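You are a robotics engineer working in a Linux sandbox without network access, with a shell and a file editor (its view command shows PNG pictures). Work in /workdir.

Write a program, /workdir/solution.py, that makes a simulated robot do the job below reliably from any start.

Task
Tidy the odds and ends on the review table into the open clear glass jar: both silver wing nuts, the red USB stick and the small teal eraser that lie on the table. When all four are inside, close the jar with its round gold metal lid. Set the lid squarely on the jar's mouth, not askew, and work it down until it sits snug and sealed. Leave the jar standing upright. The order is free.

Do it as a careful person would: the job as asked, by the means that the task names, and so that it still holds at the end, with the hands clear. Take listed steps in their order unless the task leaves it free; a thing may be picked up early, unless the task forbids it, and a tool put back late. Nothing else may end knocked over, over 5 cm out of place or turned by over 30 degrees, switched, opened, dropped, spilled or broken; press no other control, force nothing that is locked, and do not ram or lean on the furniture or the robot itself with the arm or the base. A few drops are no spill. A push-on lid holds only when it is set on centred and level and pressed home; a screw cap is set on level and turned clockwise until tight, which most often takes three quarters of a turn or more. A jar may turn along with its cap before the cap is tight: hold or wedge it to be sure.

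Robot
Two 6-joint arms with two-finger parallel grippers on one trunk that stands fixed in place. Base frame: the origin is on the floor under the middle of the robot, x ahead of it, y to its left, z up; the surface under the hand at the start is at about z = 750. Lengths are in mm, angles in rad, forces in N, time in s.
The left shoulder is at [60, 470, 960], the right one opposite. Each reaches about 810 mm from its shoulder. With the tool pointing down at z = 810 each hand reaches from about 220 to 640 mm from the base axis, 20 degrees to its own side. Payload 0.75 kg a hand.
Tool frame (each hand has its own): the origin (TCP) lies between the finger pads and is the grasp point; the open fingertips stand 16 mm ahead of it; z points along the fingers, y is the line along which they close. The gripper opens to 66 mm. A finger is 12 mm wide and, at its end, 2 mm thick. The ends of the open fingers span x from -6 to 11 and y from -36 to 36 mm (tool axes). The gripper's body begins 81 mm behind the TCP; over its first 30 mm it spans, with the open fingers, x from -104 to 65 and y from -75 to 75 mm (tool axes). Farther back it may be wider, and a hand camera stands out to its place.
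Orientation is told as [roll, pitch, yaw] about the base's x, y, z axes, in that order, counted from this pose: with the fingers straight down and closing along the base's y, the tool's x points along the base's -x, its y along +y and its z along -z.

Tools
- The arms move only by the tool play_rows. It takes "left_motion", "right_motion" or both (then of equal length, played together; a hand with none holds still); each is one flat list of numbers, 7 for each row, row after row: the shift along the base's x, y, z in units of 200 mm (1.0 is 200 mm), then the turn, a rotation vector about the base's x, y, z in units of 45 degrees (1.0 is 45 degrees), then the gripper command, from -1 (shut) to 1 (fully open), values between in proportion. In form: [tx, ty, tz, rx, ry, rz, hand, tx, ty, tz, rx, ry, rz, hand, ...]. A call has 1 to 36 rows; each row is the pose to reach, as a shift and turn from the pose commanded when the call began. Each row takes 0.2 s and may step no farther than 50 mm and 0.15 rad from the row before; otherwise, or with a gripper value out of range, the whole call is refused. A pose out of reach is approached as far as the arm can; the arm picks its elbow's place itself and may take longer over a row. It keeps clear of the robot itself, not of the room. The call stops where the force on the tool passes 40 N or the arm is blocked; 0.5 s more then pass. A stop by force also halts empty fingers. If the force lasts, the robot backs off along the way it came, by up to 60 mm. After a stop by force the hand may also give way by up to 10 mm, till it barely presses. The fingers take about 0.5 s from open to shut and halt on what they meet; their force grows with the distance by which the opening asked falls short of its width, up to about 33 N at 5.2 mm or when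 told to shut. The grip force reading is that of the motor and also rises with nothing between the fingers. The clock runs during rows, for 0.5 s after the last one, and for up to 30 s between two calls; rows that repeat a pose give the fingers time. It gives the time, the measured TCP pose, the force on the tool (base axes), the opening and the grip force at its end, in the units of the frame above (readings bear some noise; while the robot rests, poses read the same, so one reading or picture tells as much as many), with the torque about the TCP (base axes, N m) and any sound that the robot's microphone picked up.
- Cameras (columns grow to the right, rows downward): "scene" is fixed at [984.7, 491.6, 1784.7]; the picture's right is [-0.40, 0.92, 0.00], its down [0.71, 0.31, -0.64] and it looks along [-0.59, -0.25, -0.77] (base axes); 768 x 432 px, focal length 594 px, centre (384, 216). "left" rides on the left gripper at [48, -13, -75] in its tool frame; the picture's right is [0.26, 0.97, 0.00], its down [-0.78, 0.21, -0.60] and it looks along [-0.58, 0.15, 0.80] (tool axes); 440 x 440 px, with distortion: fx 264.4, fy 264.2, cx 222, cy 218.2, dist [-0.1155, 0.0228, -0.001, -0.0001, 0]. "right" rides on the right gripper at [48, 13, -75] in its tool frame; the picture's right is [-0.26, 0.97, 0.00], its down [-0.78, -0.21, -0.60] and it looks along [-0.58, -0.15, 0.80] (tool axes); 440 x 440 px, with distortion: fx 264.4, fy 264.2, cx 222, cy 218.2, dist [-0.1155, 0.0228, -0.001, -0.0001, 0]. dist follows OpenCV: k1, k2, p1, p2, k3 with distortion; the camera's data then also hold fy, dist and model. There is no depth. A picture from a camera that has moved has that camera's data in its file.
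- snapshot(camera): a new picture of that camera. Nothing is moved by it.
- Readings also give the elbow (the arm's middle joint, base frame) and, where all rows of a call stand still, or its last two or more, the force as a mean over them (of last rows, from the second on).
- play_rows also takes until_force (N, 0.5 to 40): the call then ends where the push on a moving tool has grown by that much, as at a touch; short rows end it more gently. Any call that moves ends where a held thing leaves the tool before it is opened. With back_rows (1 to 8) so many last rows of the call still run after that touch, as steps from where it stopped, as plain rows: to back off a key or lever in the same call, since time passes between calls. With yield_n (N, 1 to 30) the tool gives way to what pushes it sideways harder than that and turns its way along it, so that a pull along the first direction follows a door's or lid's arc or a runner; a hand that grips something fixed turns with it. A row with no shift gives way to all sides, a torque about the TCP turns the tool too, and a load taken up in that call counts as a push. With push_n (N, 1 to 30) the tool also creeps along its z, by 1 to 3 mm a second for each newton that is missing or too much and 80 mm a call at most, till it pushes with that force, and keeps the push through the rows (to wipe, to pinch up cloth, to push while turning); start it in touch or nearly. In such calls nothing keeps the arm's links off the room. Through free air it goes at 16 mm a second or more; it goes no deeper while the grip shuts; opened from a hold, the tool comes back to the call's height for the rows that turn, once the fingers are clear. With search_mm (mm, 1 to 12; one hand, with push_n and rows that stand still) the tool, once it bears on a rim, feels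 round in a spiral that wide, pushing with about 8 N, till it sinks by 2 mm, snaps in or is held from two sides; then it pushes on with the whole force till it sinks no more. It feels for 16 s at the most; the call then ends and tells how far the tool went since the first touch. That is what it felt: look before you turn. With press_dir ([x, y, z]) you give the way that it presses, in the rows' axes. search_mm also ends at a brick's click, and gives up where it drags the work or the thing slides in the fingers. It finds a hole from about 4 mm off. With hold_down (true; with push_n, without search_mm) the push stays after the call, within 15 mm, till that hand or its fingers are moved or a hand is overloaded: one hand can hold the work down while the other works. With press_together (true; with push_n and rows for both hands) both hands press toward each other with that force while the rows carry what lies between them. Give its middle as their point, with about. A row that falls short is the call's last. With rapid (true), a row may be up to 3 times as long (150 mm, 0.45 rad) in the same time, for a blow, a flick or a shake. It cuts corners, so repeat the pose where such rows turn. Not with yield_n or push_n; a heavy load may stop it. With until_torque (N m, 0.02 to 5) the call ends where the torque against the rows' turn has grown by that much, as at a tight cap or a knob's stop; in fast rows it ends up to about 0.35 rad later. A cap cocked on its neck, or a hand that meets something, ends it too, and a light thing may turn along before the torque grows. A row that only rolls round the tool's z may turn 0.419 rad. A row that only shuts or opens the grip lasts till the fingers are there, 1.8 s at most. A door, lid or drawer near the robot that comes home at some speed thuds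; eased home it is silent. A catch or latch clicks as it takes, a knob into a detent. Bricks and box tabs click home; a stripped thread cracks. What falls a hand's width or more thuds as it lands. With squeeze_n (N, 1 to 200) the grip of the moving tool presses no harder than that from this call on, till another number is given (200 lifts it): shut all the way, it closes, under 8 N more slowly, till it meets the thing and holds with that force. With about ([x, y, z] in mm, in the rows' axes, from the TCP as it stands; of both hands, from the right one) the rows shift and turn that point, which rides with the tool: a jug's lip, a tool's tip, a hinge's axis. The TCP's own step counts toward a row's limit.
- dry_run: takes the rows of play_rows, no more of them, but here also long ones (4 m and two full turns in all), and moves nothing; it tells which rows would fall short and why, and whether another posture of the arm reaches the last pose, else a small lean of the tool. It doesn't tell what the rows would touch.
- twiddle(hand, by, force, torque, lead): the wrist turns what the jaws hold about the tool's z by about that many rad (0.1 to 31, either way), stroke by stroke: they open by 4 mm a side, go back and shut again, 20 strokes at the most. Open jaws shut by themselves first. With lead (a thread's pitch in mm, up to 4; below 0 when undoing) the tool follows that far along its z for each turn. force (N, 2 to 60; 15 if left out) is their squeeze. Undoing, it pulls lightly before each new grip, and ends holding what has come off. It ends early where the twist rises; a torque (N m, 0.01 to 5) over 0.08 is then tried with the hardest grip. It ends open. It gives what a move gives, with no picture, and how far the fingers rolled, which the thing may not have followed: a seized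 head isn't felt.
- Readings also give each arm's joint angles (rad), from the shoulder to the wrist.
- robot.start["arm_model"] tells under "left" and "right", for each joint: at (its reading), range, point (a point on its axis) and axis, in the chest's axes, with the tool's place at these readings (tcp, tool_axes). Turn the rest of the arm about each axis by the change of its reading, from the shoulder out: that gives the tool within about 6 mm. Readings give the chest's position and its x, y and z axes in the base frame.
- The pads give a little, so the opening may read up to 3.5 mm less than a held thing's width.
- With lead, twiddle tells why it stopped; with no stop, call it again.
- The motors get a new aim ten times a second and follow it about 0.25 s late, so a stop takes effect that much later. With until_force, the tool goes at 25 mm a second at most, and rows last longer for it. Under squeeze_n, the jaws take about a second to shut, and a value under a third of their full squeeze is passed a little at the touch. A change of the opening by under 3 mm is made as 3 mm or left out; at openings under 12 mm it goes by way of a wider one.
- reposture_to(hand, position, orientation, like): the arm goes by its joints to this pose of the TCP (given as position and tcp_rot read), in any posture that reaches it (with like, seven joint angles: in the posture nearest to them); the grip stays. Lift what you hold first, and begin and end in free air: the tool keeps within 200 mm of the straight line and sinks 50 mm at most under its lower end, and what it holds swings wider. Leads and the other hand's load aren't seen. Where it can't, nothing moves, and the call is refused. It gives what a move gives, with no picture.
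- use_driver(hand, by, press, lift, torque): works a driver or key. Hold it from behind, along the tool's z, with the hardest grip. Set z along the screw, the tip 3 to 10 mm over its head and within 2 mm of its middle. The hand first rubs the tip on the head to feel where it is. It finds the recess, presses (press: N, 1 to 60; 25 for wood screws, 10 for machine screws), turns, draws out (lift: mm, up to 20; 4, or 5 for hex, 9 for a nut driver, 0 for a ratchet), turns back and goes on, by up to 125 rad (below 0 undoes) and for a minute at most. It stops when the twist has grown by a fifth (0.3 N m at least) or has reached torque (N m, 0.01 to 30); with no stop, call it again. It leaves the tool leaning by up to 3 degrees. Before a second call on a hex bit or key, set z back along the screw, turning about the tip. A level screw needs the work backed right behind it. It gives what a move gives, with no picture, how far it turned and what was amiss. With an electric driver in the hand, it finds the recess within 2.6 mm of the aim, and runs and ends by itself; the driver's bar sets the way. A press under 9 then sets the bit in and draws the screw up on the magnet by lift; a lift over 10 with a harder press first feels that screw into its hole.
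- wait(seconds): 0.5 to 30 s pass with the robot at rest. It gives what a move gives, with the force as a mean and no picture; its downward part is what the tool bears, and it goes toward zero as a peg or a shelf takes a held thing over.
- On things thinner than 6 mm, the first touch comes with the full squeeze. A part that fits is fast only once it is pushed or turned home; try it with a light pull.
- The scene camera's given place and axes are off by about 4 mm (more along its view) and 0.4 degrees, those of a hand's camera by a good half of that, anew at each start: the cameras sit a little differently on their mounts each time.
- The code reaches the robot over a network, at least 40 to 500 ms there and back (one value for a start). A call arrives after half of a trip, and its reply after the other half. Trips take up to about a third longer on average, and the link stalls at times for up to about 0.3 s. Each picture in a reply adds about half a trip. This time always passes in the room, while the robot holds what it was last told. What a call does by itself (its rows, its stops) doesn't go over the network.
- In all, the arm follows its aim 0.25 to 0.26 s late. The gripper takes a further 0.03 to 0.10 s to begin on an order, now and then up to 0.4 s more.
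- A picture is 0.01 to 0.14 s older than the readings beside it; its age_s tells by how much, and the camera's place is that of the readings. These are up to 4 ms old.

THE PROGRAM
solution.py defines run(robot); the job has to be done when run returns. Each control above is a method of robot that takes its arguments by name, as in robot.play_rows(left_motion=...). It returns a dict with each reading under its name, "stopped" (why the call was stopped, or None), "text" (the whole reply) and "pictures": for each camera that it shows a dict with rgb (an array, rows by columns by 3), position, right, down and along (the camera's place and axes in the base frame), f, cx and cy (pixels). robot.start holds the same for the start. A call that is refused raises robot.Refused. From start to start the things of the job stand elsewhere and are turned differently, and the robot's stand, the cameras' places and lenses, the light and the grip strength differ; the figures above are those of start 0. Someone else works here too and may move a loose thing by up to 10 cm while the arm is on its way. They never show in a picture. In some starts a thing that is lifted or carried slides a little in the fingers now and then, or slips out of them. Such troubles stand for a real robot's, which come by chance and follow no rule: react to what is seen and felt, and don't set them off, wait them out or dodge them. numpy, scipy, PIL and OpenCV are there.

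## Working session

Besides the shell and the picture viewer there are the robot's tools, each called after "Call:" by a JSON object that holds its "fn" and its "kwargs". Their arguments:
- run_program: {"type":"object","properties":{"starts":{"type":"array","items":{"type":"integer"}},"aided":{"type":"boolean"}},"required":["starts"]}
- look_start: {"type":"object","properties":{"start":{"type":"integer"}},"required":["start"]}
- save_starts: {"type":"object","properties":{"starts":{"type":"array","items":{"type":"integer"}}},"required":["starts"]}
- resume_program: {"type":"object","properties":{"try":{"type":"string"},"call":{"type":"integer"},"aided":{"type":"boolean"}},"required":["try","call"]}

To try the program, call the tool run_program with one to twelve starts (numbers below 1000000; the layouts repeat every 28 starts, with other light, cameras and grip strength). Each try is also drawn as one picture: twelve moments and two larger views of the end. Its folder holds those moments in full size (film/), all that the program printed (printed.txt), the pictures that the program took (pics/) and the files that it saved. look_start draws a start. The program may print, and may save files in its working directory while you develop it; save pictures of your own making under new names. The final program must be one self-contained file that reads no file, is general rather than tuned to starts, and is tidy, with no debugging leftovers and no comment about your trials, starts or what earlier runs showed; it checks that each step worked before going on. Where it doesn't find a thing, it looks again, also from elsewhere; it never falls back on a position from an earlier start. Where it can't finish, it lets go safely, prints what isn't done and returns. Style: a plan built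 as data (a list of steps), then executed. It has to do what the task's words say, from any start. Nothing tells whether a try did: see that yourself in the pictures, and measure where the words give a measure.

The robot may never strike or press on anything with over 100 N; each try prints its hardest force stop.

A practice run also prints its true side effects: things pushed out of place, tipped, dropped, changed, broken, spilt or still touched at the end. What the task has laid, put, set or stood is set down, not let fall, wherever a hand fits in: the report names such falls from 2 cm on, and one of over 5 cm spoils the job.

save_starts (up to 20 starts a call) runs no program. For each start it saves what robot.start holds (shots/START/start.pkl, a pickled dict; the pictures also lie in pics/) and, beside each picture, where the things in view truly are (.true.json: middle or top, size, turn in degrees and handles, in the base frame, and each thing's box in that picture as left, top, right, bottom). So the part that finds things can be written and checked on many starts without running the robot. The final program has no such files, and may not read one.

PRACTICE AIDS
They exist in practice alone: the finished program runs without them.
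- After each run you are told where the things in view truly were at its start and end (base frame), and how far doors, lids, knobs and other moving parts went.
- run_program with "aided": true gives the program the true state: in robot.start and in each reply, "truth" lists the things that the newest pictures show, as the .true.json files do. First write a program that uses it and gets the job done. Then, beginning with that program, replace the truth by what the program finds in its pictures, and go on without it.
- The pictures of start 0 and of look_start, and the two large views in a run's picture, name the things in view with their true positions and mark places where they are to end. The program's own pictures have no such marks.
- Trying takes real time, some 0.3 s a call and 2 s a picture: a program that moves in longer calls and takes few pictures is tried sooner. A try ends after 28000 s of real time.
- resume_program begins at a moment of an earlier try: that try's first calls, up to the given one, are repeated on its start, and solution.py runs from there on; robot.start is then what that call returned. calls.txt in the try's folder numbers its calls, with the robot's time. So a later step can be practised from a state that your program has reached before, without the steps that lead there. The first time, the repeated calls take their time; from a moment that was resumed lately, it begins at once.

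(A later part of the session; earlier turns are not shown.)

View /workdir/pics/a.png

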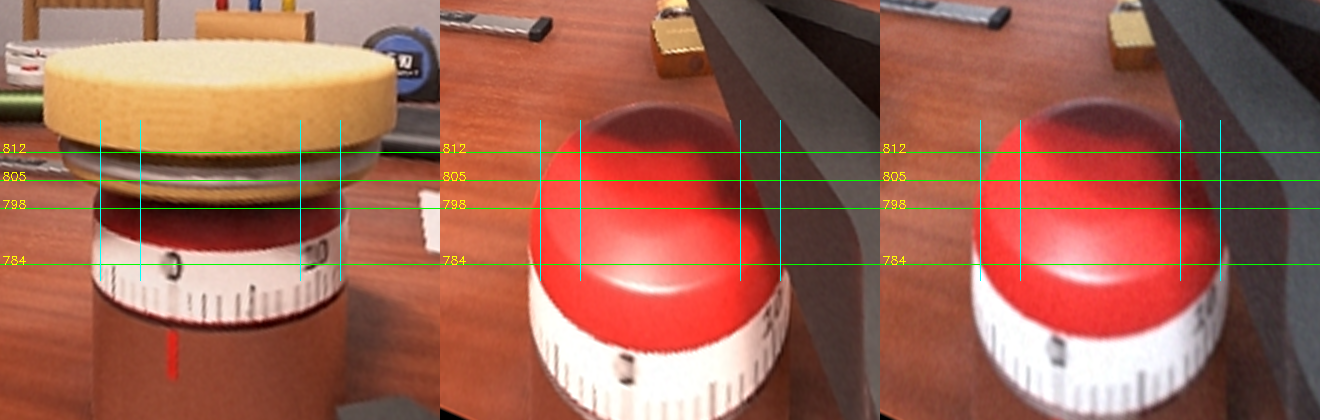

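```bash
cd /workdir; wc -l src/*.py; cat src/10_geometry.py src/40_arm.py src/50_planning.py
```

```text
  177 src/10_geometry.py
  242 src/20_pictures.py
  183 src/25_things.py
  106 src/30_calibration.py
  195 src/40_arm.py
  123 src/50_planning.py
  441 src/70_job.py
   48 src/80_plan.py
 1515 total
"""Put two wing nuts, a USB stick and an eraser into a glass jar and press its lid on.

Lengths are in mm and angles in rad, in the robot's base frame. The arms' readings are off by
millimetres and degrees, so the program first calibrates both arms on the jar and the lid.
The job itself is the list PLAN at the end of this file.
"""
import itertools
from dataclasses import dataclass, field
from typing import Callable

import cv2
import numpy as np
from scipy.optimize import least_squares
from scipy.spatial.transform import Rotation

# ---------------------------------------------------------------- geometry

TABLE = 750.0
UP = np.array([0.0, 0.0, 1.0])
WORK_AREA = (np.array([200.0, -580.0]), np.array([700.0, 580.0]))
JAR_RADIUS, JAR_BORE, JAR_HEIGHT = 42.5, 39.4, 94.0
JAR_FLOOR, RIM = TABLE + 5, TABLE + JAR_HEIGHT
LID_RADIUS, LID_HEIGHT, PLUG_RADIUS, PLUG_HEIGHT = 42.5, 25.0, 37.0, 10.0
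TIMER_RADIUS, TIMER_TOP = 31.0, TABLE + 62.0

UPPER_ARM, FOREARM, HAND = 305.9, 300.0, 199.7
SHOULDER = {"left": np.array([60.0, 470.0, 960.0]), "right": np.array([60.0, -470.0, 960.0])}
SIDE = {"left": 1, "right": -1}
JOINT_LIMITS = np.array([[-3.0, 3.0], [-3.1, -0.2], [0.2, 2.85], [-3.0, 3.0], [-1.78, 2.15], [-2.95, 2.95]])
TOOL_DOWN = np.diag([-1.0, 1.0, -1.0])
FLANGE = np.array([[0.0, 0.0, 1.0], [0.0, 1.0, 0.0], [-1.0, 0.0, 0.0]])
OPEN = 66.0
TIP = np.array([2.5, 0.0, 16.5])
# Sections of a finger in tool axes: z, x from, x to, and y from, y to beyond half the opening.
FINGER = np.array([[16.5, -2.5, 7.5, 0, 2.5], [-12, -12, 16, 2.7, 14.6], [-29, -18, 22, 4.4, 22],
                   [-45, -25, 29, 5.9, 27], [-54, -20, 24, 6.8, 28], [-80, -20, 24, 8, 28]])
# Boxes of the gripper's body in tool axes: rail, front bracket, camera and wrist.
BODY = [((-34, 36), (-75, 75), (-115, -81)), ((-110, -34), (-40, 40), (-138, -86)),
        ((36, 65), (-35, 35), (-111, -79)), ((-35, 35), (-38, 38), (-230, -115))]


class Failure(Exception):
    """A step that did not work."""


class Slipped(Failure):
    """A held thing has left the fingers."""


def turn(vector):
    return Rotation.from_rotvec(vector).as_matrix()


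def turn_vector(matrix):
    return Rotation.from_matrix(matrix).as_rotvec()


def rot_x(a):
    return np.array([[1, 0, 0], [0, np.cos(a), -np.sin(a)], [0, np.sin(a), np.cos(a)]])


def rot_y(a):
    return np.array([[np.cos(a), 0, np.sin(a)], [0, 1, 0], [-np.sin(a), 0, np.cos(a)]])


def rot_z(a):
    return np.array([[np.cos(a), -np.sin(a), 0], [np.sin(a), np.cos(a), 0], [0, 0, 1]])


def norm(v):
    return np.linalg.norm(v, axis=-1)


def unit(v):
    return v / np.maximum(norm(v), 1e-9)[..., None]


def heading(a):
    return np.array([np.cos(a), np.sin(a), 0.0])


def at_height(p, z):
    return np.array([p[0], p[1], z], float)


def apart(a, b):
    """Distance seen from above."""
    return float(np.hypot(a[0] - b[0], a[1] - b[1]))


def bearing(side, p):
    return np.arctan2(p[1] - SHOULDER[side][1], p[0] - SHOULDER[side][0])


def attitude(azimuth, lean, roll=0.0):
    """Tool axes: leaning from straight down toward the azimuth, then rolled about the fingers."""
    return rot_z(azimuth) @ rot_y(-lean) @ TOOL_DOWN @ rot_z(roll)


def forward(side, q):
    upper = rot_z(q[0]) @ rot_y(q[1])
    fore = upper @ rot_y(q[2])
    hand = fore @ rot_x(q[3]) @ rot_y(q[4]) @ rot_x(q[5])
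    return SHOULDER[side] + UPPER_ARM * upper[:, 0] + FOREARM * fore[:, 0] + HAND * hand[:, 0], hand @ FLANGE


def inverse(side, p, axes, like=None):
    """Joint angles for a pose, with the wrist nearest to `like` or else least rolled; None if too far."""
    w = p - HAND * axes[:, 2] - SHOULDER[side]
    cosine = (w @ w - UPPER_ARM ** 2 - FOREARM ** 2) / (2 * UPPER_ARM * FOREARM)
    if abs(cosine) > 1:
        return None
    elbow, base = np.arccos(cosine), np.arctan2(w[1], w[0])
    shoulder = (np.arctan2(-w[2], np.hypot(w[0], w[1]))
                - np.arctan2(FOREARM * np.sin(elbow), UPPER_ARM + FOREARM * cosine))
    m = (rot_z(base) @ rot_y(shoulder + elbow)).T @ axes @ FLANGE.T
    options = [np.array([base, shoulder, elbow, np.arctan2(s * m[1, 0], -s * m[2, 0]),
                         s * np.arccos(np.clip(m[0, 0], -1, 1)), np.arctan2(s * m[0, 1], s * m[0, 2])])
               for s in (1, -1)]
    return min(options, key=lambda q: abs(q[3]) if like is None else np.abs(q - like)[3:].sum())


def read_pose(reply, side):
    axes = Rotation.from_euler("xyz", reply[side + "_tcp_rot"]).as_matrix() @ TOOL_DOWN
    return np.array(reply[side + "_position"], float), axes


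def read_joints(reply, side):
    j, s = reply[side + "_joint angles"], -SIDE[side]
    q = np.array([s * j[0], j[1] - 1.3744, j[3] - 0.196, s * j[4], j[5], s * j[6]])
    finer = inverse(side, *read_pose(reply, side), like=q)
    return finer if finer is not None and np.abs(finer - q).max() < 0.02 else q


def rings(profile, count=64):
    """Points of a body of revolution, from (radius, height) pairs."""
    a = np.linspace(0, 2 * np.pi, count, endpoint=False)
    return np.concatenate([np.c_[r * np.cos(a), r * np.sin(a), np.full(count, z)] for r, z in profile])


def box(xs, ys, zs, spacing=1e3):
    grid = [np.linspace(a, b, int((b - a) // spacing) + 2) for a, b in (xs, ys, zs)]
    points = np.array(list(itertools.product(*grid)), float)
    return points[((points == points.min(0)) | (points == points.max(0))).any(1)]


def finger_points(opening, side):
    z = np.linspace(FINGER[0, 0], FINGER[-1, 0], 25)
    x0, x1, y0, y1 = (np.interp(-z, -FINGER[:, 0], FINGER[:, k]) for k in range(1, 5))
    return np.concatenate([np.c_[x0 + t * (x1 - x0), side * (opening / 2 + y), z]
                           for t in (0, 0.25, 0.5, 0.75, 1) for y in (y0, y1)])


BODY_POINTS = np.concatenate([box(*b, spacing=18) for b in BODY])


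def hand_points(opening):
    return np.concatenate([finger_points(opening, 1), finger_points(opening, -1), BODY_POINTS])


@dataclass
class Post:
    """An upright cylinder on the table that the hands keep clear of."""
    place: np.ndarray
    radius: float
    top: float


def clearance(points, posts):
    least = 100.0
    for post in posts:
        out, over = norm(points[:, :2] - post.place[:2]) - post.radius, points[:, 2] - post.top
        gap = np.hypot(np.maximum(out, 0), np.maximum(over, 0)) + np.minimum(np.maximum(out, over), 0)
        least = min(least, gap.min())
    return least


# ---------------------------------------------------------------- motion

def slack(q):
    """How far friction makes each joint trail its command; the shoulder's grows with its load."""
    return np.radians([0.14, 0.6 + 0.66 * np.cos(q[1]), 0.4, 0.1, 0.22, 0.14])


def strain(q, bend=1):
    """A cost for awkward postures, with the wrist bent down (1) or up (-1).

    Near full stretch, friction alone reads like a collision.
    """
    if q is None or not (0.55 < q[2] < 2.6 and bend * q[4] > 0.15 and abs(q[3]) < 1.9 and abs(q[5]) < 2.7):
        return np.inf
    return 3 * max(0, 0.75 - q[2]) + 2 * max(0, 0.4 - abs(q[4])) + 0.1 * abs(q[3]) + 0.08 * abs(q[5])


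@dataclass
class Load:
    """What a hand holds: its points in tool axes, and the hand's pose where it was taken."""
    name: str
    points: np.ndarray
    taken_at: tuple


class Arm:
    """One arm, moved in calibrated coordinates, with each command led by the joints' slack."""
    COMPLIANCE = np.radians([0.35, 0.39, 0.28, 1.2, 0.7, 2.3]) / 1000

    def __init__(self, job, side):
        self.job, self.side = job, side
        self.opening = OPEN
        self.lead = np.zeros(6)
        self.held = None

    @property
    def joints(self):
        return read_joints(self.job.reading, self.side)

    @property
    def width(self):
        return self.job.reading[self.side + "_width"]

    @property
    def force(self):
        return np.array(self.job.reading[self.side + "_force"])

    def pose(self, q=None):
        return self.job.calibration.true_pose(self.side, self.joints if q is None else q)

    def solve(self, p, axes, like=None):
        return self.job.calibration.joints_for(self.side, p, axes, like)

    def outline(self, q=None):
        """Points of the hand and of what it holds."""
        p, axes = self.pose(q)
        load = self.held.points if self.held else np.zeros((0, 3))
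        return p + np.r_[hand_points(max(self.width, self.opening)), load] @ axes.T

    def send(self, commands, openings, **options):
        """Play as many joint commands as fit into one call; returns their number and the reason of a stop."""
        first = last = forward(self.side, self.joints + self.lead)
        rows, done = [], 0
        for q, opening in zip(commands, openings):
            goal = forward(self.side, q)
            shift, twist = goal[0] - last[0], turn_vector(goal[1] @ last[1].T)
            parts = int(max(norm(shift) / 48, norm(twist) / 0.14)) + 1
            if len(rows) + parts > 36:
                break
            for t in np.arange(1, parts + 1) / parts:
                rows.append(np.r_[(last[0] + t * shift - first[0]) / 200,
                                  turn_vector(turn(t * twist) @ last[1] @ first[1].T) / (np.pi / 4),
                                  np.clip(2 * opening / OPEN - 1, -1, 1)])
            last, self.opening, done = goal, float(opening), done + 1
        if not done:
            raise Failure(f"the {self.side} arm is far from its way")
        reply = self.job.call("play_rows", **{self.side + "_motion": np.ravel(rows).tolist()}, **options)
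        self.lead = np.zeros(6) if reply["stopped"] else commands[done - 1] - self.joints
        if self.held and self.width < 4:
            name, self.held = self.held.name, None
            raise Slipped(f"the {name} has slipped out of the fingers")
        return done, reply["stopped"]

    def play(self, path, openings=None, **options):
        """Follow joint waypoints, one row each; tells why the arm was stopped, if it was."""
        path = np.array(path)
        openings = np.broadcast_to(self.opening if openings is None else openings, len(path))
        while len(path):
            start, leads = self.joints, [self.lead]
            for before, q in zip([start, *path], path):
                leads.append(np.clip(leads[-1] + 25 * (q - before), -slack(q), slack(q)))
            done, stopped = self.send(path + leads[1:], openings, **options)
            if stopped:
                return stopped
            lead, loose = leads[done], slack(self.joints)
            dragged = (np.abs(lead) > 0.9 * loose) & (np.sign(lead) * (self.joints - start) > 0.007)
            self.lead = np.where(dragged, lead, np.clip(self.lead, -loose, loose))
            path, openings = path[done:], openings[done:]
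        return None

    def straight(self, p, axes, step, start=None):
        """Joint waypoints along a straight line."""
        q = self.joints if start is None else start
        p0, axes0 = self.pose(q)
        twist = turn_vector(axes @ axes0.T)
        count = int(max(norm(p - p0) / step, norm(twist) / min(0.1, step / 150))) + 1
        path = []
        for t in np.arange(1, count + 1) / count:
            q = self.solve(p0 + t * (p - p0), turn(t * twist) @ axes0, like=q)
            if q is None:
                raise Failure(f"the {self.side} arm can't reach {np.round(p)}")
            path.append(q)
        return path

    def line(self, p, axes=None, step=15):
        path = self.straight(p, self.pose()[1] if axes is None else axes, step)
        return self.play(path + path[-1:])

    def reach(self, p, axes, step=15, tolerance=1.5):
        """Move straight to a pose in free air and correct until the fingertips are there."""
        for _ in range(6):
            self.line(p, axes, step)
            here, axes_here = self.pose()
            if norm(here - p) < tolerance and norm(turn_vector(axes_here @ axes.T)) < 0.012 * tolerance:
                return
        if norm(here - p) > 3 + tolerance:
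            raise Failure(f"the {self.side} hand doesn't get to {np.round(p)}")

    def sink(self, p, axes, step=6):
        """Go down to a pose that may touch something; tells how far above it the hand stays."""
        for _ in range(3):
            stopped = self.line(p, axes, step)
            left = self.pose()[0][2] - p[2]
            if stopped or left < 1:
                break
        return left

    def sweep(self, a, b):
        """Joint waypoints from one posture to another, with an easy start and end."""
        poses = [forward(self.side, a + t * (b - a)) for t in np.linspace(0, 1, 9)]
        rows = sum(max(norm(u[0] - v[0]) / 32, norm(turn_vector(u[1] @ v[1].T)) / 0.11)
                   for u, v in zip(poses, poses[1:]))
        t = np.linspace(0, 1, int(np.ceil(rows)) + 2)[1:]
        return list(a + (0.5 * t + 0.25 * (1 - np.cos(np.pi * t)))[:, None] * (b - a))

    def raised(self, q, level):
        """The posture with the hand lifted until its lowest point is at this level."""
        p, axes = self.pose(q)
        rise = level - self.outline(q)[:, 2].min()
        if rise > 0:
            for back in range(0, 100, 4):
                lifted = self.solve(p + rise * UP - back * heading(q[0]), axes, like=q)
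                if lifted is not None and lifted[2] > min(q[2] - 0.02, 0.75):
                    return lifted
        return q

    def travel(self, goal):
        """Go to a posture in free air, up and over the jar and the lid where they are in the way."""
        for _ in range(4):
            start = self.joints
            flips, far = start[4] * goal[4] < 0, apart(self.pose(start)[0], self.pose(goal)[0]) > 60
            for level in [TABLE, RIM + 25, RIM + 55, RIM + 95][3 if flips else 1 if far else 0:]:
                up, over = self.raised(start, level), self.raised(goal, level)
                across = self.sweep(up, over)
                if all(self.job.room(self.outline(q)) > 18 for q in across):
                    break
            rise = [] if up is start else self.sweep(start, up)
            fall = [] if over is goal else self.sweep(over, goal)
            if flips:
                stopped = (rise and self.play(rise)) or self.reposture(over) or self.play(fall + [goal])
            else:
                stopped = self.play(rise + across + fall + [goal])
            if not stopped:
                return
        raise Failure(f"the {self.side} hand is stopped on its way")

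    def reposture(self, q):
        p, axes = forward(self.side, q)
        s = -SIDE[self.side]
        self.lead = np.zeros(6)
        return self.job.call("reposture_to", hand=self.side, position=p.tolist(),
                             orientation=Rotation.from_matrix(axes @ TOOL_DOWN).as_euler("xyz").tolist(),
                             like=[s * q[0], q[1] + 1.3744, 0.0, q[2] + 0.196, s * q[3], q[4], s * q[5]])["stopped"]

    def grip(self, opening, rows=3):
        self.send([self.joints + self.lead] * rows, [opening] * rows)

    def push(self, change):
        """Change the force with which the hand bears on something, through the joints' softness."""
        q = self.joints
        torques = np.array([(self.pose(q + 1e-4 * e)[0] - self.pose(q)[0]) @ change for e in np.eye(6)]) / 1e-4
        commands = q + self.lead + np.outer([0.34, 0.67, 1, 1], self.COMPLIANCE * torques)
        return self.send(commands, [self.opening] * 4)[1]


# ---------------------------------------------------------------- planning

HOVER = 55.0
LID_LEAN, LID_TILT = np.radians(82), np.radians(9)
LID_BITE, LID_STANDOFF, LID_LIFT = 30.0, 40.0, 60.0


def tip_down(spot, axes, opening):
    """The TCP's place with the fingers around a spot and their lowest point just over the table."""
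    p = spot - axes @ (TIP - [0, 0, 3])
    lowest = (p + hand_points(opening) @ axes.T)[:, 2].min()
    return p + axes[:, 2] * (lowest - TABLE - 0.5) / -axes[2, 2]


def plan_grasp(arm, thing, posts):
    """The easiest grasp across a thing that keeps clear of the posts: (cost, spot, axes), or None."""
    kind, options = thing.kind, []
    for flip, twist, pitch, bank, shift in itertools.product(
            (0, np.pi), kind.twists, np.radians([-15, 0, 10, 20, 30, 38]),
            np.radians([0, 7, -7, 14, -14, 21, -21, 28, -28]), kind.shifts):
        cost = 0.6 * abs(pitch) + 2 * abs(bank) + 6 * bank ** 2 + 1.2 * abs(twist) + 0.02 * abs(shift)
        options.append((cost, flip + twist, pitch, bank, shift))
    hand, best = hand_points(kind.opening), None
    for cost, yaw, pitch, bank, shift in sorted(options):
        if best and cost >= best[0]:
            break
        axes = rot_z(thing.yaw + yaw) @ rot_x(bank) @ attitude(0, pitch)
        spot = thing.place + shift * heading(thing.yaw) + 0.4 * kind.size[2] * UP
        p = spot - axes @ TIP
        cost += max(strain(arm.solve(p - d * axes[:, 2], axes)) for d in (0, HOVER))
        if cost < (best[0] if best else np.inf):
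            points = tip_down(spot, axes, kind.opening) + hand @ axes.T
            gap = min(clearance(points - d * axes[:, 2], posts) for d in (0, HOVER / 2, HOVER))
            cost += max(0, 14 - gap) / 8
            if gap > 3 and points[-len(BODY_POINTS):, 2].min() > TABLE + 28 and (not best or cost < best[0]):
                best = (cost, spot, axes)
    return best


def plan_release(arm, jar, load, opening, floor):
    """The pose that takes a load deepest into the jar, down to `floor`: (cost, place, axes), or None."""
    points, options = np.r_[finger_points(opening, 1), finger_points(opening, -1), load], []
    for lean, roll in itertools.product(np.radians(np.arange(-10, 61, 5)), np.radians(np.arange(-90, 91, 30))):
        axes = attitude(bearing(arm.side, jar), lean, roll)
        turned, bottom = points @ axes.T, (load @ axes.T)[:, 2].min()
        for z in np.arange(floor, RIM - 4, 3.0) - bottom:
            inside = np.r_[turned[turned[:, 2] + z < RIM + 5], load @ axes.T]
            centre, radius = cv2.minEnclosingCircle(inside[:, :2].astype(np.float32))
            if radius < JAR_BORE - 4:
                p = at_height(jar[:2] - centre, z)
                cost = max(strain(arm.solve(at_height(p, h), axes)) for h in (z, RIM + 12 - bottom))
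                if cost < np.inf and arm.job.room(p + BODY_POINTS @ axes.T) > 8:
                    options.append((cost + (z + (load.mean(0) @ axes.T)[2] - RIM) / 25 + 0.2 * abs(lean), p, axes))
                break
    return min(options, key=lambda option: option[0], default=None)


def facing(arm, target, distance, least_lean=0.0, roll=0.0):
    """The most upright easy posture that points the fingers at a target from a distance, or None."""
    options = []
    for lean in np.arange(least_lean, 1.3, 0.07):
        axes = attitude(bearing(arm.side, target), lean, roll)
        q = arm.solve(target - distance * axes[:, 2], axes)
        if strain(q) < np.inf and arm.job.room(arm.outline(q)) > 12:
            options.append((strain(q) + 0.5 * lean, q))
    return min(options, key=lambda option: option[0])[1] if options else None




def lid_hold(way):
    """The lid's origin and upward axis in tool axes, pinched at its edge with the tool's y up (1) or down (-1)."""
    axes = attitude(0, LID_LEAN, way * np.pi / 2)
    return TIP + np.array([LID_BITE, 0, -LID_HEIGHT / 2]) @ axes, UP @ axes


def plan_sideways(arm, origin, tilt, hold, posts):
    """The easiest pose that has the held lid at `origin` with its far side down by `tilt`.

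    Gives (cost, place, axes, the level direction of the fingers), or None.
    """
    (own_origin, own_up), hand, options = hold, hand_points(OPEN), []
    for swing in np.radians(np.arange(-70, 71, 7)):
        azimuth = bearing(arm.side, origin) + swing
        axes = attitude(azimuth, LID_LEAN - tilt, np.sign(own_up[1]) * np.pi / 2)
        axes = turn(np.cross(axes @ own_up, rot_z(azimuth) @ rot_y(tilt) @ UP)) @ axes
        p, ahead = origin - axes @ own_origin, heading(azimuth)
        places = [p - back * ahead + rise * UP for back in (0, LID_STANDOFF) for rise in (0, LID_LIFT)]
        cost = max(strain(arm.solve(place, axes), bend=-1) for place in places)
        gap = min(clearance(place + hand @ axes.T, posts) for place in places)
        if cost < np.inf and gap > 6:
            options.append((cost + 0.6 * abs(swing) + max(0, 25 - gap) / 15, p, axes, ahead))
    return min(options, key=lambda option: option[0], default=None)


def viewpoints(arm, targets, count):
    """Postures, as different as can be, from which the hand's camera sees the targets past the fingers."""
    (mount, lens), rng, found = CAMERA_MOUNT[arm.side], np.random.default_rng(0), []
    for _ in range(4000):
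        target = targets[rng.integers(len(targets))]
        axes = attitude(*rng.uniform([-0.8, -0.1, -1.9], [0.8, 1.1, 1.9]) + [bearing(arm.side, target), 0, 0])
        eye = unit(rng.uniform([-0.45, -0.55, 1], [0.45, 0.1, 1])) * rng.uniform(170, 280)
        p = target - axes @ (mount + eye @ lens)
        q = arm.solve(p, axes)
        if q is None or p[2] < RIM + 80 or p[0] < 230 or not 0.75 < q[2] < 2.4 or q[4] < 0.3 or abs(q[3]) > 1.3:
            continue
        spots = np.array([((t + d - p) @ axes - mount) @ lens.T for t in targets for d in (-20 * UP, 20 * UP)])
        x, y = np.abs(spots[:, 0] / spots[:, 2]), spots[:, 1] / spots[:, 2]
        clear = (spots[:, 2] > 0) & (y > -0.68) & (((x < 0.6) & (y < -0.42)) | ((x < 0.15) & (y < 0.3)))
        shown = clear.reshape(-1, 2).all(1).sum()
        if shown and (p + BODY_POINTS @ axes.T)[:, 2].min() > RIM + 70:
            found.append((q, shown))
    if len(found) < count:
        raise Failure(f"the {arm.side} camera can't get a view of the jar or the lid")
    postures, shown = (np.array(a) for a in zip(*found))
    scale, chosen = np.array([3, 2, 2, 1.5, 1.5, 0.7]), []
    distance = norm((postures - postures.mean(0)) * scale)
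    for _ in range(count):
        chosen.append(postures[np.argmax(distance * (0.6 + 0.4 * shown))])
        distance = np.min([norm((postures - q) * scale) for q in chosen], axis=0)
    return sorted(chosen, key=lambda q: q[5] + q[3] * np.cos(q[4]))
```

```bash
cd /workdir; cat src/70_job.py src/80_plan.py; cat dev/tail_dev.py dev/build.sh
```

```text
# ---------------------------------------------------------------- the job

SURVEY = [np.array([x, y, TABLE]) for y in np.arange(-450, 451, 150) for x in (330, 450, 570)]


class Job:
    """The robot, what is known about the table, and the actions that the plan is made of."""

    def __init__(self, robot):
        self.robot, self.reading, self.sounds = robot, robot.start, ""
        self.calibration = Calibration()
        self.arms = {side: Arm(self, side) for side in SIDE}
        self.jar = self.timer = None
        self.slipped_at_jar = []

    def call(self, control, **arguments):
        try:
            reply = getattr(self.robot, control)(**arguments)
        except self.robot.Refused as refusal:
            raise Failure(f"{control} is refused: {refusal}") from refusal
        self.sounds += str(reply.get("heard") or "")
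        if "time" in reply:
            self.reading = reply
        return reply

    # Getting about

    @property
    def posts(self):
        return [post for post in (self.jar, self.timer) if post]

    @property
    def mouth(self):
        return at_height(self.jar.place, RIM)

    @property
    def holder(self):
        return next((arm for arm in self.arms.values() if arm.held), None)

    def room(self, points):
        return min(clearance(points, self.posts), points[:, 2].min() - TABLE - 15)

    def park(self, arm):
        place = SHOULDER[arm.side] + [220, 0, 40]
        if norm(arm.pose()[0] - place) > 40:
            arm.travel(arm.solve(place, attitude(0, 0)))

    def clear_hands(self):
        for arm in self.arms.values():
            self.park(arm)

    def bring(self, arm, posture):
        """Move one arm over the table, with the other one out of its way."""
        if posture is None:
            raise Failure(f"the {arm.side} arm has no posture for its next place")
        self.park(next(other for other in self.arms.values() if other is not arm))
        arm.travel(posture)

    def arms_for(self, place):
        """The arms that reach the jar, the one with the shorter reach to it and to this place first."""
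        arms = [arm for arm in self.arms.values() if facing(arm, self.mouth, 100) is not None]
        return sorted(arms, key=lambda arm: max(apart(SHOULDER[arm.side], place),
                                                apart(SHOULDER[arm.side], self.mouth) - 60))

    # Looking

    def look(self, name):
        picture, arm = self.call("snapshot", camera=name)["pictures"][name], self.arms.get(name)
        if arm and arm.width > OPEN - 0.5:
            self.calibration.measure_mount(name, picture)
        view = View(picture, name, arm and arm.joints)
        self.calibration.correct(view)
        if arm:
            p, axes = arm.pose()
            for side in (1, -1):
                view.hide(p + finger_points(arm.width, side) @ axes.T, 6)
        return view

    def overviews(self):
        """Pictures of the whole table: the scene camera's, and for as long as needed the hands'."""
        self.clear_hands()
        yield self.look("scene")
        for reach, arm in itertools.product((150, 0, 300), self.arms.values()):
            self.bring(arm, facing(arm, np.array([420, SIDE[arm.side] * reach, TABLE]), 290, least_lean=0.3))
            yield self.look(arm.side)

    def search(self, outline, z, views=None):
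        """Sight the jar or the lid anywhere on the table."""
        for view in views or self.overviews():
            for seen in outline.search(view, z):
                at_timer = outline is JAR and apart(seen.origin, self.timer.place) < JAR_RADIUS + TIMER_RADIUS
                if seen.score * seen.share > outline.least_score and not at_timer:
                    return seen
        if not views:
            raise Failure(f"the {outline.name} isn't to be seen")
        return None

    def follow_jar(self, view):
        """Keep track of the jar in a picture of the scene camera; tells whether it has been moved."""
        if JAR.locate(view, self.jar.place, radius=6, depth=0, wobble=0.01):
            return False
        seen = self.search(JAR, TABLE, [view])
        moved = seen is not None and apart(seen.on_level(TABLE), self.jar.place) > 15
        if moved:
            self.jar.place = seen.on_level(TABLE)
            note('jar moved', self.jar.place, seen.score, seen.share)
        return moved

    def things(self, view, kind, low, high):
        """The things of a kind that lie within these bounds on the table, outside the jar."""
        view.hide(self.jar.place + rings([(JAR_RADIUS, 0), (JAR_RADIUS, 45)]), 1)
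        view.hide(self.timer.place + rings([(TIMER_RADIUS, 0), (TIMER_RADIUS, TIMER_TOP - TABLE)]), 2)
        view.hide(at_height(self.timer.place, TIMER_TOP) + rings([(LID_RADIUS, 0), (LID_RADIUS, LID_HEIGHT)]), 2)
        return TopView(view, np.maximum(low[:2], WORK_AREA[0]), np.minimum(high[:2], WORK_AREA[1])).things(kind)

    def things_near(self, arm, kind, place):
        """What a hand's camera plainly shows of this kind around a place, nearest first."""
        things = self.things(self.look(arm.side), kind, place - 140, place + 140)
        note('near', kind.name, place[:2], [(t.place[:2], round(np.degrees(t.yaw)), round(t.score, 2), round(float(t.strength), 2), round(float(t.crowding), 2), int(t.whole), int(t.distinct)) for t in things if t.plain])
        return sorted((thing for thing in things if thing.plain), key=lambda thing: apart(thing.place, place))

    def likely_places(self, kind):
        """Where the scene camera suggests such a thing, and then every part of the table."""
        tried = []
        for _ in range(5):
            self.clear_hands()
            view = self.look("scene")
            self.follow_jar(view)
            things = [thing for thing in self.things(view, kind, *WORK_AREA)
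                      if all(apart(thing.place, place) > 25 for place in tried)]
            note('scene', kind.name, [(t.place[:2], round(t.score, 2), round(float(t.promise), 2)) for t in things[:3]])
            if not things:
                break
            tried.append(things[0].place)
            yield tried[-1]
        yield from SURVEY

    def find(self, kind):
        """A thing of this kind that a hand's camera has seen whole and from close by, or None."""
        for place in self.likely_places(kind):
            for _ in range(3):
                arm = next((arm for arm in self.arms_for(place) if facing(arm, place, 135) is not None), None)
                if arm is None:
                    break
                arm.opening = OPEN
                self.bring(arm, facing(arm, place, 135))
                thing = next((thing for thing in self.things_near(arm, kind, place) if thing.distinct), None)
                if thing is None:
                    break
                if apart(thing.place, place) < (50 if thing.whole else 10):
                    return thing
                place = thing.place
        return None

    def check_jar(self, arm):
        """Bring a hand over the jar and look until the jar is seen standing still."""
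        for _ in range(5):
            self.bring(arm, facing(arm, self.mouth, 100))
            view = self.look(arm.side)
            view.hide(arm.outline()[-8:], 6)
            seen = JAR.locate(view, self.jar.place, radius=24)
            if not seen or seen.share < 0.7:
                seen = self.search(JAR, TABLE)
            before, self.jar.place = self.jar.place, seen.on_level(TABLE)
            note('jar', self.jar.place - before, seen.camera, round(seen.share, 2), round(seen.in_sight, 2))
            if apart(before, self.jar.place) < 3:
                return
        raise Failure("the jar doesn't stay in one place")

    # Calibrating

    def calibrate(self):
        """Find the jar and the lid, and fit the robot's errors to pictures of them from many postures."""
        self.calibration = calibration = Calibration()
        lid = self.search(LID, TIMER_TOP)
        self.timer = Post(at_height(lid.on_level(TIMER_TOP), TABLE), LID_RADIUS, TIMER_TOP + LID_HEIGHT)
        jar = self.search(JAR, TABLE)
        self.jar = Post(jar.on_level(TABLE), JAR_RADIUS, RIM)
        marks = {JAR: calibration.landmark(self.jar.place), LID: calibration.landmark(lid.on_level(TIMER_TOP))}
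        calibration.add(jar, marks[JAR])
        calibration.add(lid, marks[LID])
        for arm in self.arms["right"], self.arms["left"]:
            arm.opening = OPEN
            targets = [calibration.landmarks[mark] + outline.middle for outline, mark in marks.items()]
            for count, posture in enumerate(viewpoints(arm, targets, 6), 1):
                self.bring(arm, posture)
                view = self.look(arm.side)
                for outline, mark in marks.items():
                    seen = outline.locate(view, calibration.landmarks[mark], radius=36, depth=0.1)
                    if seen and seen.in_sight > 0.6:
                        calibration.add(seen, mark)
                if count in (2, 6):
                    calibration.solve()
        self.jar.place, self.timer.place = (at_height(calibration.landmarks[marks[o]], TABLE) for o in (JAR, LID))
        note('misfit', norm(calibration.misfits()), self.jar.place, self.timer.place)
        keep('cal', (calibration.error, calibration.mount_shifts, calibration.landmarks))
        self.clear_hands()
        if self.follow_jar(self.look("scene")) or not calibration.is_sound():
            raise Failure("the pictures of the jar and the lid don't agree")

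    # Small things

    def stow(self, kind):
        if not self.holder:
            thing = self.find(kind)
            if thing is None and kind.name in self.slipped_at_jar:
                self.slipped_at_jar.remove(kind.name)
                return
            if thing is None:
                raise Failure(f"no {kind.name} is to be seen")
            self.pick(thing)
        arm = self.holder
        try:
            self.check_jar(arm)
            self.release(arm)
        except Slipped:
            if apart(arm.pose()[0], self.mouth) < 2 * JAR_RADIUS:
                self.slipped_at_jar.append(kind.name)
            raise

    def hover(self, thing):
        """Bring the hand that grasps a thing best over it; gives the arm and the pose of the grasp."""
        for arm in self.arms_for(thing.place):
            grasp = plan_grasp(arm, thing, self.posts)
            if grasp:
                _, spot, axes = grasp
                p, arm.opening = tip_down(spot, axes, thing.kind.opening), thing.kind.opening
                self.bring(arm, arm.solve(p - HOVER * axes[:, 2], axes))
                return arm, p, axes
        raise Failure(f"no hand can get at the {thing.kind.name}")

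    def pick(self, thing):
        kind = thing.kind
        for _ in range(6):
            arm, p, axes = self.hover(thing)
            jar_moved = self.follow_jar(self.look("scene"))
            things = [other for other in self.things_near(arm, kind, thing.place)
                      if other.distinct or apart(other.place, thing.place) < 15]
            if not things:
                raise Failure(f"the {kind.name} is no longer where it was")
            before, thing = thing, things[0]
            if thing.agrees(before) and not jar_moved:
                break
        else:
            raise Failure(f"the {kind.name} doesn't stay in one place")
        keep('thing', (thing.place, thing.yaw))
        arm, p, axes = self.hover(thing)
        arm.reach(p - 24 * axes[:, 2], axes)
        landed = arm.sink(p, axes) < 4
        if landed:
            arm.grip(0, 4)
        note('grip', arm.side, landed, arm.pose()[0] - p, arm.width)
        if landed and 4 < arm.width < kind.size[1] + 7:
            p, axes = arm.pose()
            points = (thing.corners() - p) @ axes
            arm.held = Load(kind.name, points - [0, points[:, 1].mean(), 0], (p, axes))
        else:
            arm.grip(kind.opening)
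        arm.line(p - HOVER * axes[:, 2], axes, step=10)
        if not arm.held:
            raise Failure(f"the fingers have missed the {kind.name}")

    def release(self, arm):
        """Lower what a hand holds into the jar as far as the fingers fit, and let go."""
        load = arm.held.points
        plan = plan_release(arm, self.jar.place, load, arm.width + 7, JAR_FLOOR + 25)
        if plan is None:
            raise Failure(f"the {arm.held.name} can't be brought into the jar")
        _, p, axes = plan
        above = at_height(p, RIM + 12 - (load @ axes.T)[:, 2].min())
        self.bring(arm, arm.solve(above + 10 * UP, axes))
        arm.reach(above, axes, tolerance=2)
        left = arm.sink(p, axes, step=8)
        note('release', arm.pose()[0] - p, arm.width, arm.outline()[-8:].mean(0) - self.mouth)
        if left < 6 or arm.outline()[-8:, 2].max() < RIM:
            arm.held = None
            arm.grip(arm.width + 7)
        arm.line(above + 10 * UP, axes, step=12)
        if arm.held:
            raise Failure(f"the {arm.held.name} catches on the jar's rim")

    # The lid

    def see_lid(self, arm, origin, axes=np.eye(3)):
        """Sight the lid from a hand, near this pose but perhaps tilted; None if it isn't there."""
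        view = self.look(arm.side)
        tilts = [np.zeros(3)] + [0.13 * heading(a) for a in np.arange(4) * np.pi / 2]
        found = [LID.locate(view, origin, turn(tilt) @ axes, radius=24, wobble=0.15) for tilt in tilts]
        seen = max(filter(None, found), key=lambda seen: seen.share + seen.score, default=None)
        if seen: note('lid', arm.side, seen.origin - origin, np.degrees(turn_vector(seen.axes)), round(seen.share, 2), round(float(seen.score), 2), round(seen.in_sight, 2))
        return seen

    def plan_lid(self):
        """The arm and the way of holding that best suit both taking the lid and setting it on."""
        lid, options = at_height(self.timer.place, TIMER_TOP), []
        for arm, way in itertools.product(self.arms.values(), (1, -1)):
            take = plan_sideways(arm, lid, 0, lid_hold(way), [self.jar])
            put = plan_sideways(arm, self.mouth, LID_TILT, lid_hold(way), [Post(lid, TIMER_RADIUS, TIMER_TOP)])
            if take and put:
                options.append((take[0] + put[0] + 0.3 * (way == SIDE[arm.side]), arm, *take[1:]))
        if not options:
            raise Failure("no hand can carry the lid to the jar")
        return min(options, key=lambda option: option[0])[1:]

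    def take_lid(self):
        """Pinch the lid by its top and its underside, where it juts out over the timer, and lift it."""
        for _ in range(5):
            arm, p, axes, ahead = self.plan_lid()
            arm.opening, lid = OPEN, at_height(self.timer.place, TIMER_TOP)
            self.bring(arm, arm.solve(p - LID_STANDOFF * ahead, axes))
            seen = self.see_lid(arm, lid) or self.search(LID, TIMER_TOP)
            self.timer.place = at_height(seen.origin, TABLE)
            if norm(seen.origin - lid) < 4:
                break
        else:
            raise Failure("the lid doesn't stay in one place")
        p, arm.opening = p + seen.origin - lid, LID_HEIGHT + 10
        arm.reach(p - 20 * ahead, axes)
        arm.line(p, axes, step=5)
        arm.grip(0, 5)
        note('lid grip', arm.pose()[0] - p, arm.width)
        if abs(arm.width - LID_HEIGHT) > 4:
            arm.grip(LID_HEIGHT + 12)
            arm.line(p - LID_STANDOFF * ahead, axes, step=5)
            raise Failure("the fingers have missed the lid")
        p, axes = arm.pose()
        points = (seen.origin + rings([(PLUG_RADIUS, 0), (LID_RADIUS, PLUG_HEIGHT), (LID_RADIUS, LID_HEIGHT)], 16) - p)
        arm.held = Load("lid", points @ axes, (p, axes))
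        self.timer.radius, self.timer.top = TIMER_RADIUS, TIMER_TOP
        arm.line(p + LID_LIFT * UP, axes, step=8)

    def measure_hold(self, arm):
        """The held lid's origin and upward axis in tool axes, as the hand's camera shows them."""
        p, axes = arm.pose()
        bottom, _, top = arm.held.points.reshape(3, -1, 3).mean(1)
        seen = self.see_lid(arm, p + axes @ bottom, turn(np.cross(UP, axes @ unit(top - bottom))))
        if seen is None:
            raise Failure("the lid isn't to be seen in the hand")
        return (seen.origin - p) @ axes, seen.axes[:, 2] @ axes

    def set_lid(self):
        """Dip the far side of the lid's plug into the mouth, and draw the fingers from under the near side."""
        if not self.holder:
            self.check_jar(self.arms_for(self.mouth)[0])
            self.take_lid()
        arm, hold = self.holder, None
        for _ in range(5):
            before, hold = hold, self.measure_hold(arm)
            note('hold', hold[0], hold[1] * 100)
            plan = plan_sideways(arm, self.mouth - UP, LID_TILT, hold, [self.timer])
            if plan is None:
                raise Failure("the lid can't be brought onto the jar")
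            _, p, axes, ahead = plan
            if before and norm(before[0] - hold[0]) < 1.5:
                break
            self.bring(arm, arm.solve(p + 40 * UP, axes))
            arm.reach(p + 20 * UP, axes)
        arm.reach(p + 12 * UP, axes, tolerance=1.0)
        arm.line(p, axes, step=3)
        note('lid down', arm.pose()[0] - p, arm.width)
        arm.held, self.jar.top, self.sounds = None, RIM + LID_HEIGHT, ""
        p = p + 3 * axes[:, 1] * np.sign(axes[2, 1])
        path = arm.straight(p, axes, 1.0)
        arm.play(path + path[-1:] * 2, arm.width + 8)
        arm.line(p - 25 * ahead, axes, step=3)
        arm.line(p - LID_STANDOFF * ahead + LID_LIFT * UP, axes)

    def lid_on_jar(self, arm):
        """Look at the lid on the jar; gives its sighting and whether it lies squarely in the mouth."""
        arm.opening = OPEN
        self.bring(arm, facing(arm, self.mouth + 10 * UP, 100, least_lean=0.45))
        seen = self.see_lid(arm, self.mouth - 7 * UP)
        if seen is None:
            raise Failure("the lid isn't on the jar")
        return seen, seen.tilt() < 0.06 and seen.origin[2] < RIM - 5

    def square_lid(self):
        """Where the lid's plug rides on the rim, push it toward the middle until it drops in."""
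        arm = self.arms_for(self.mouth)[0]
        for overshoot in (0, 1, 2, 3):
            seen, square = self.lid_on_jar(arm)
            if square:
                return
            high_side = unit(at_height(-seen.axes[:, 2], 0))
            self.nudge(arm, high_side, apart(seen.origin, self.mouth) + 12, overshoot)
        raise Failure("the lid stays askew")

    def nudge(self, arm, side, run_up, overshoot):
        """Sweep the shut fingertips in from one side, as far as a seated lid's edge."""
        edge = self.mouth + LID_RADIUS * side + 8 * UP
        posture = facing(arm, edge + run_up * side, 60)
        arm.opening = 0
        self.bring(arm, posture)
        axes = arm.pose(posture)[1]
        p = edge - axes @ TIP
        fingers = p + hand_points(0) @ axes.T
        nearest = ((fingers[fingers[:, 2] < RIM + 17] - edge) @ side).min()
        p -= (nearest + overshoot) * side
        arm.reach(p + run_up * side + 30 * UP, axes)
        arm.reach(p + run_up * side, axes)
        arm.line(p, axes, step=2)
        note('nudge', side, run_up, arm.pose()[0] - p, self.sounds)
        arm.line(p + 10 * side + 35 * UP, axes, step=8)

    def press_lid(self):
        """Press straight down on the lid's middle with the shut fingers, harder and harder until it snaps."""
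        arm = self.arms_for(self.mouth)[0]
        top = self.mouth + (LID_HEIGHT - PLUG_HEIGHT) * UP
        posture = facing(arm, top, 50, least_lean=0.1)
        arm.opening = 0
        self.bring(arm, posture)
        axes = arm.pose(posture)[1]
        p = top - axes @ TIP
        arm.reach(p + 14 * UP, axes)
        arm.line(p + 3 * UP, axes, step=3)
        free = arm.force
        note('free', free, arm.pose()[0] - p)
        for force in np.arange(3, 34, 3):
            if "snap" in self.sounds or arm.push(arm.force - free - force * UP):
                break
            note('push', force, arm.force - free, arm.pose()[0] - p, self.sounds)
        arm.lead = np.zeros(6)
        arm.line(p + 40 * UP, axes)
        if "snap" not in self.sounds:
            raise Failure("the lid doesn't snap in")
        if not self.lid_on_jar(arm)[1]:
            raise Failure("the lid is askew")

    def put_back(self):
        """Set what a hand still holds down where it was taken."""
        arm = self.holder
        if arm:
            p, axes = arm.held.taken_at
            self.bring(arm, arm.solve(p + 40 * UP, axes))
            arm.reach(p + 15 * UP, axes)
            arm.sink(p, axes)
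            arm.held = None
            arm.grip(arm.width + 12)
            arm.line(p - LID_STANDOFF * axes[:, 2], axes, step=5)


# ---------------------------------------------------------------- the plan

@dataclass
class Step:
    """An action of the job, tried up to `tries` times. It needs all steps of earlier stages done."""
    stage: int
    words: str
    action: Callable
    arguments: tuple = ()
    tries: int = 3


PLAN = [
    Step(1, "find the jar and the lid, and calibrate on them", Job.calibrate),
    Step(2, "put the eraser into the jar", Job.stow, (ERASER,), tries=7),
    Step(2, "put the USB stick into the jar", Job.stow, (USB_STICK,), tries=7),
    Step(2, "put one wing nut into the jar", Job.stow, (WING_NUT,), tries=7),
    Step(2, "put the other wing nut into the jar", Job.stow, (WING_NUT,), tries=7),
    Step(3, "set the lid on the jar", Job.set_lid),
    Step(4, "square the lid in the jar's mouth", Job.square_lid, tries=5),
    Step(5, "press the lid home", Job.press_lid),
]
ENDING = [
    Step(0, "set down what is held", Job.put_back),
    Step(0, "take the hands clear", Job.clear_hands),
]


def attempt(job, step):
    for _ in range(step.tries):
        try:
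            note('==', step.words)
            step.action(job, *step.arguments)
            return True
        except Failure as failure:
            note('!!', failure)
            print(f"Trying to {step.words}: {failure}.")
    return False


def run(robot):
    job, undone = Job(robot), []
    for step in PLAN:
        if any(other.stage < step.stage for other in undone) or not attempt(job, step):
            undone.append(step)
            attempt(job, ENDING[0])
    attempt(job, ENDING[1])
    print("Not done: " + "; ".join(step.words for step in undone) + "." if undone else "The jar is filled and sealed.")

import pickle, traceback, time as _time
np.set_printoptions(precision=1, suppress=True, linewidth=170)
class _Rec:
    def __init__(s, robot): s._r = robot; s.log = [('start', {}, robot.start)]; s.start = robot.start; s.Refused = robot.Refused; s.notes=[]
    def __getattr__(s, name):
        f = getattr(s._r, name)
        def g(**kw):
            r = f(**kw); s.log.append((name, kw, r)); return r
        return g
_REC = None
def note(*a):
    line = f"[{len(_REC.log)-1}] " + ' '.join(str(round(x, 2) if isinstance(x, float) else x) for x in a)
    _REC.notes.append(line)
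def keep(key, value): _REC.log[-1][1].setdefault('_keep', []).append((key, value))
def tru(name):
    for n, kw, r in reversed(_REC.log):
        t = [t for t in r.get('truth', []) if t['name'] == name]
        if t: return t
_run = run
def run(robot):
    global _REC
    _REC = _Rec(robot); t0 = _time.process_time()
    try: _run(_REC)
    except Exception: print(traceback.format_exc()[-900:])
    finally:
        note('cpu', _time.process_time() - t0)
        open('notes.txt', 'w').write('\n'.join(_REC.notes) + '\n')
        pickle.dump(_REC.log, open('log.pkl', 'wb'))
#!/bin/bash
cd /workdir; cat "$@" dev/tail_dev.py > solution.py; python3 -m py_compile solution.py
```

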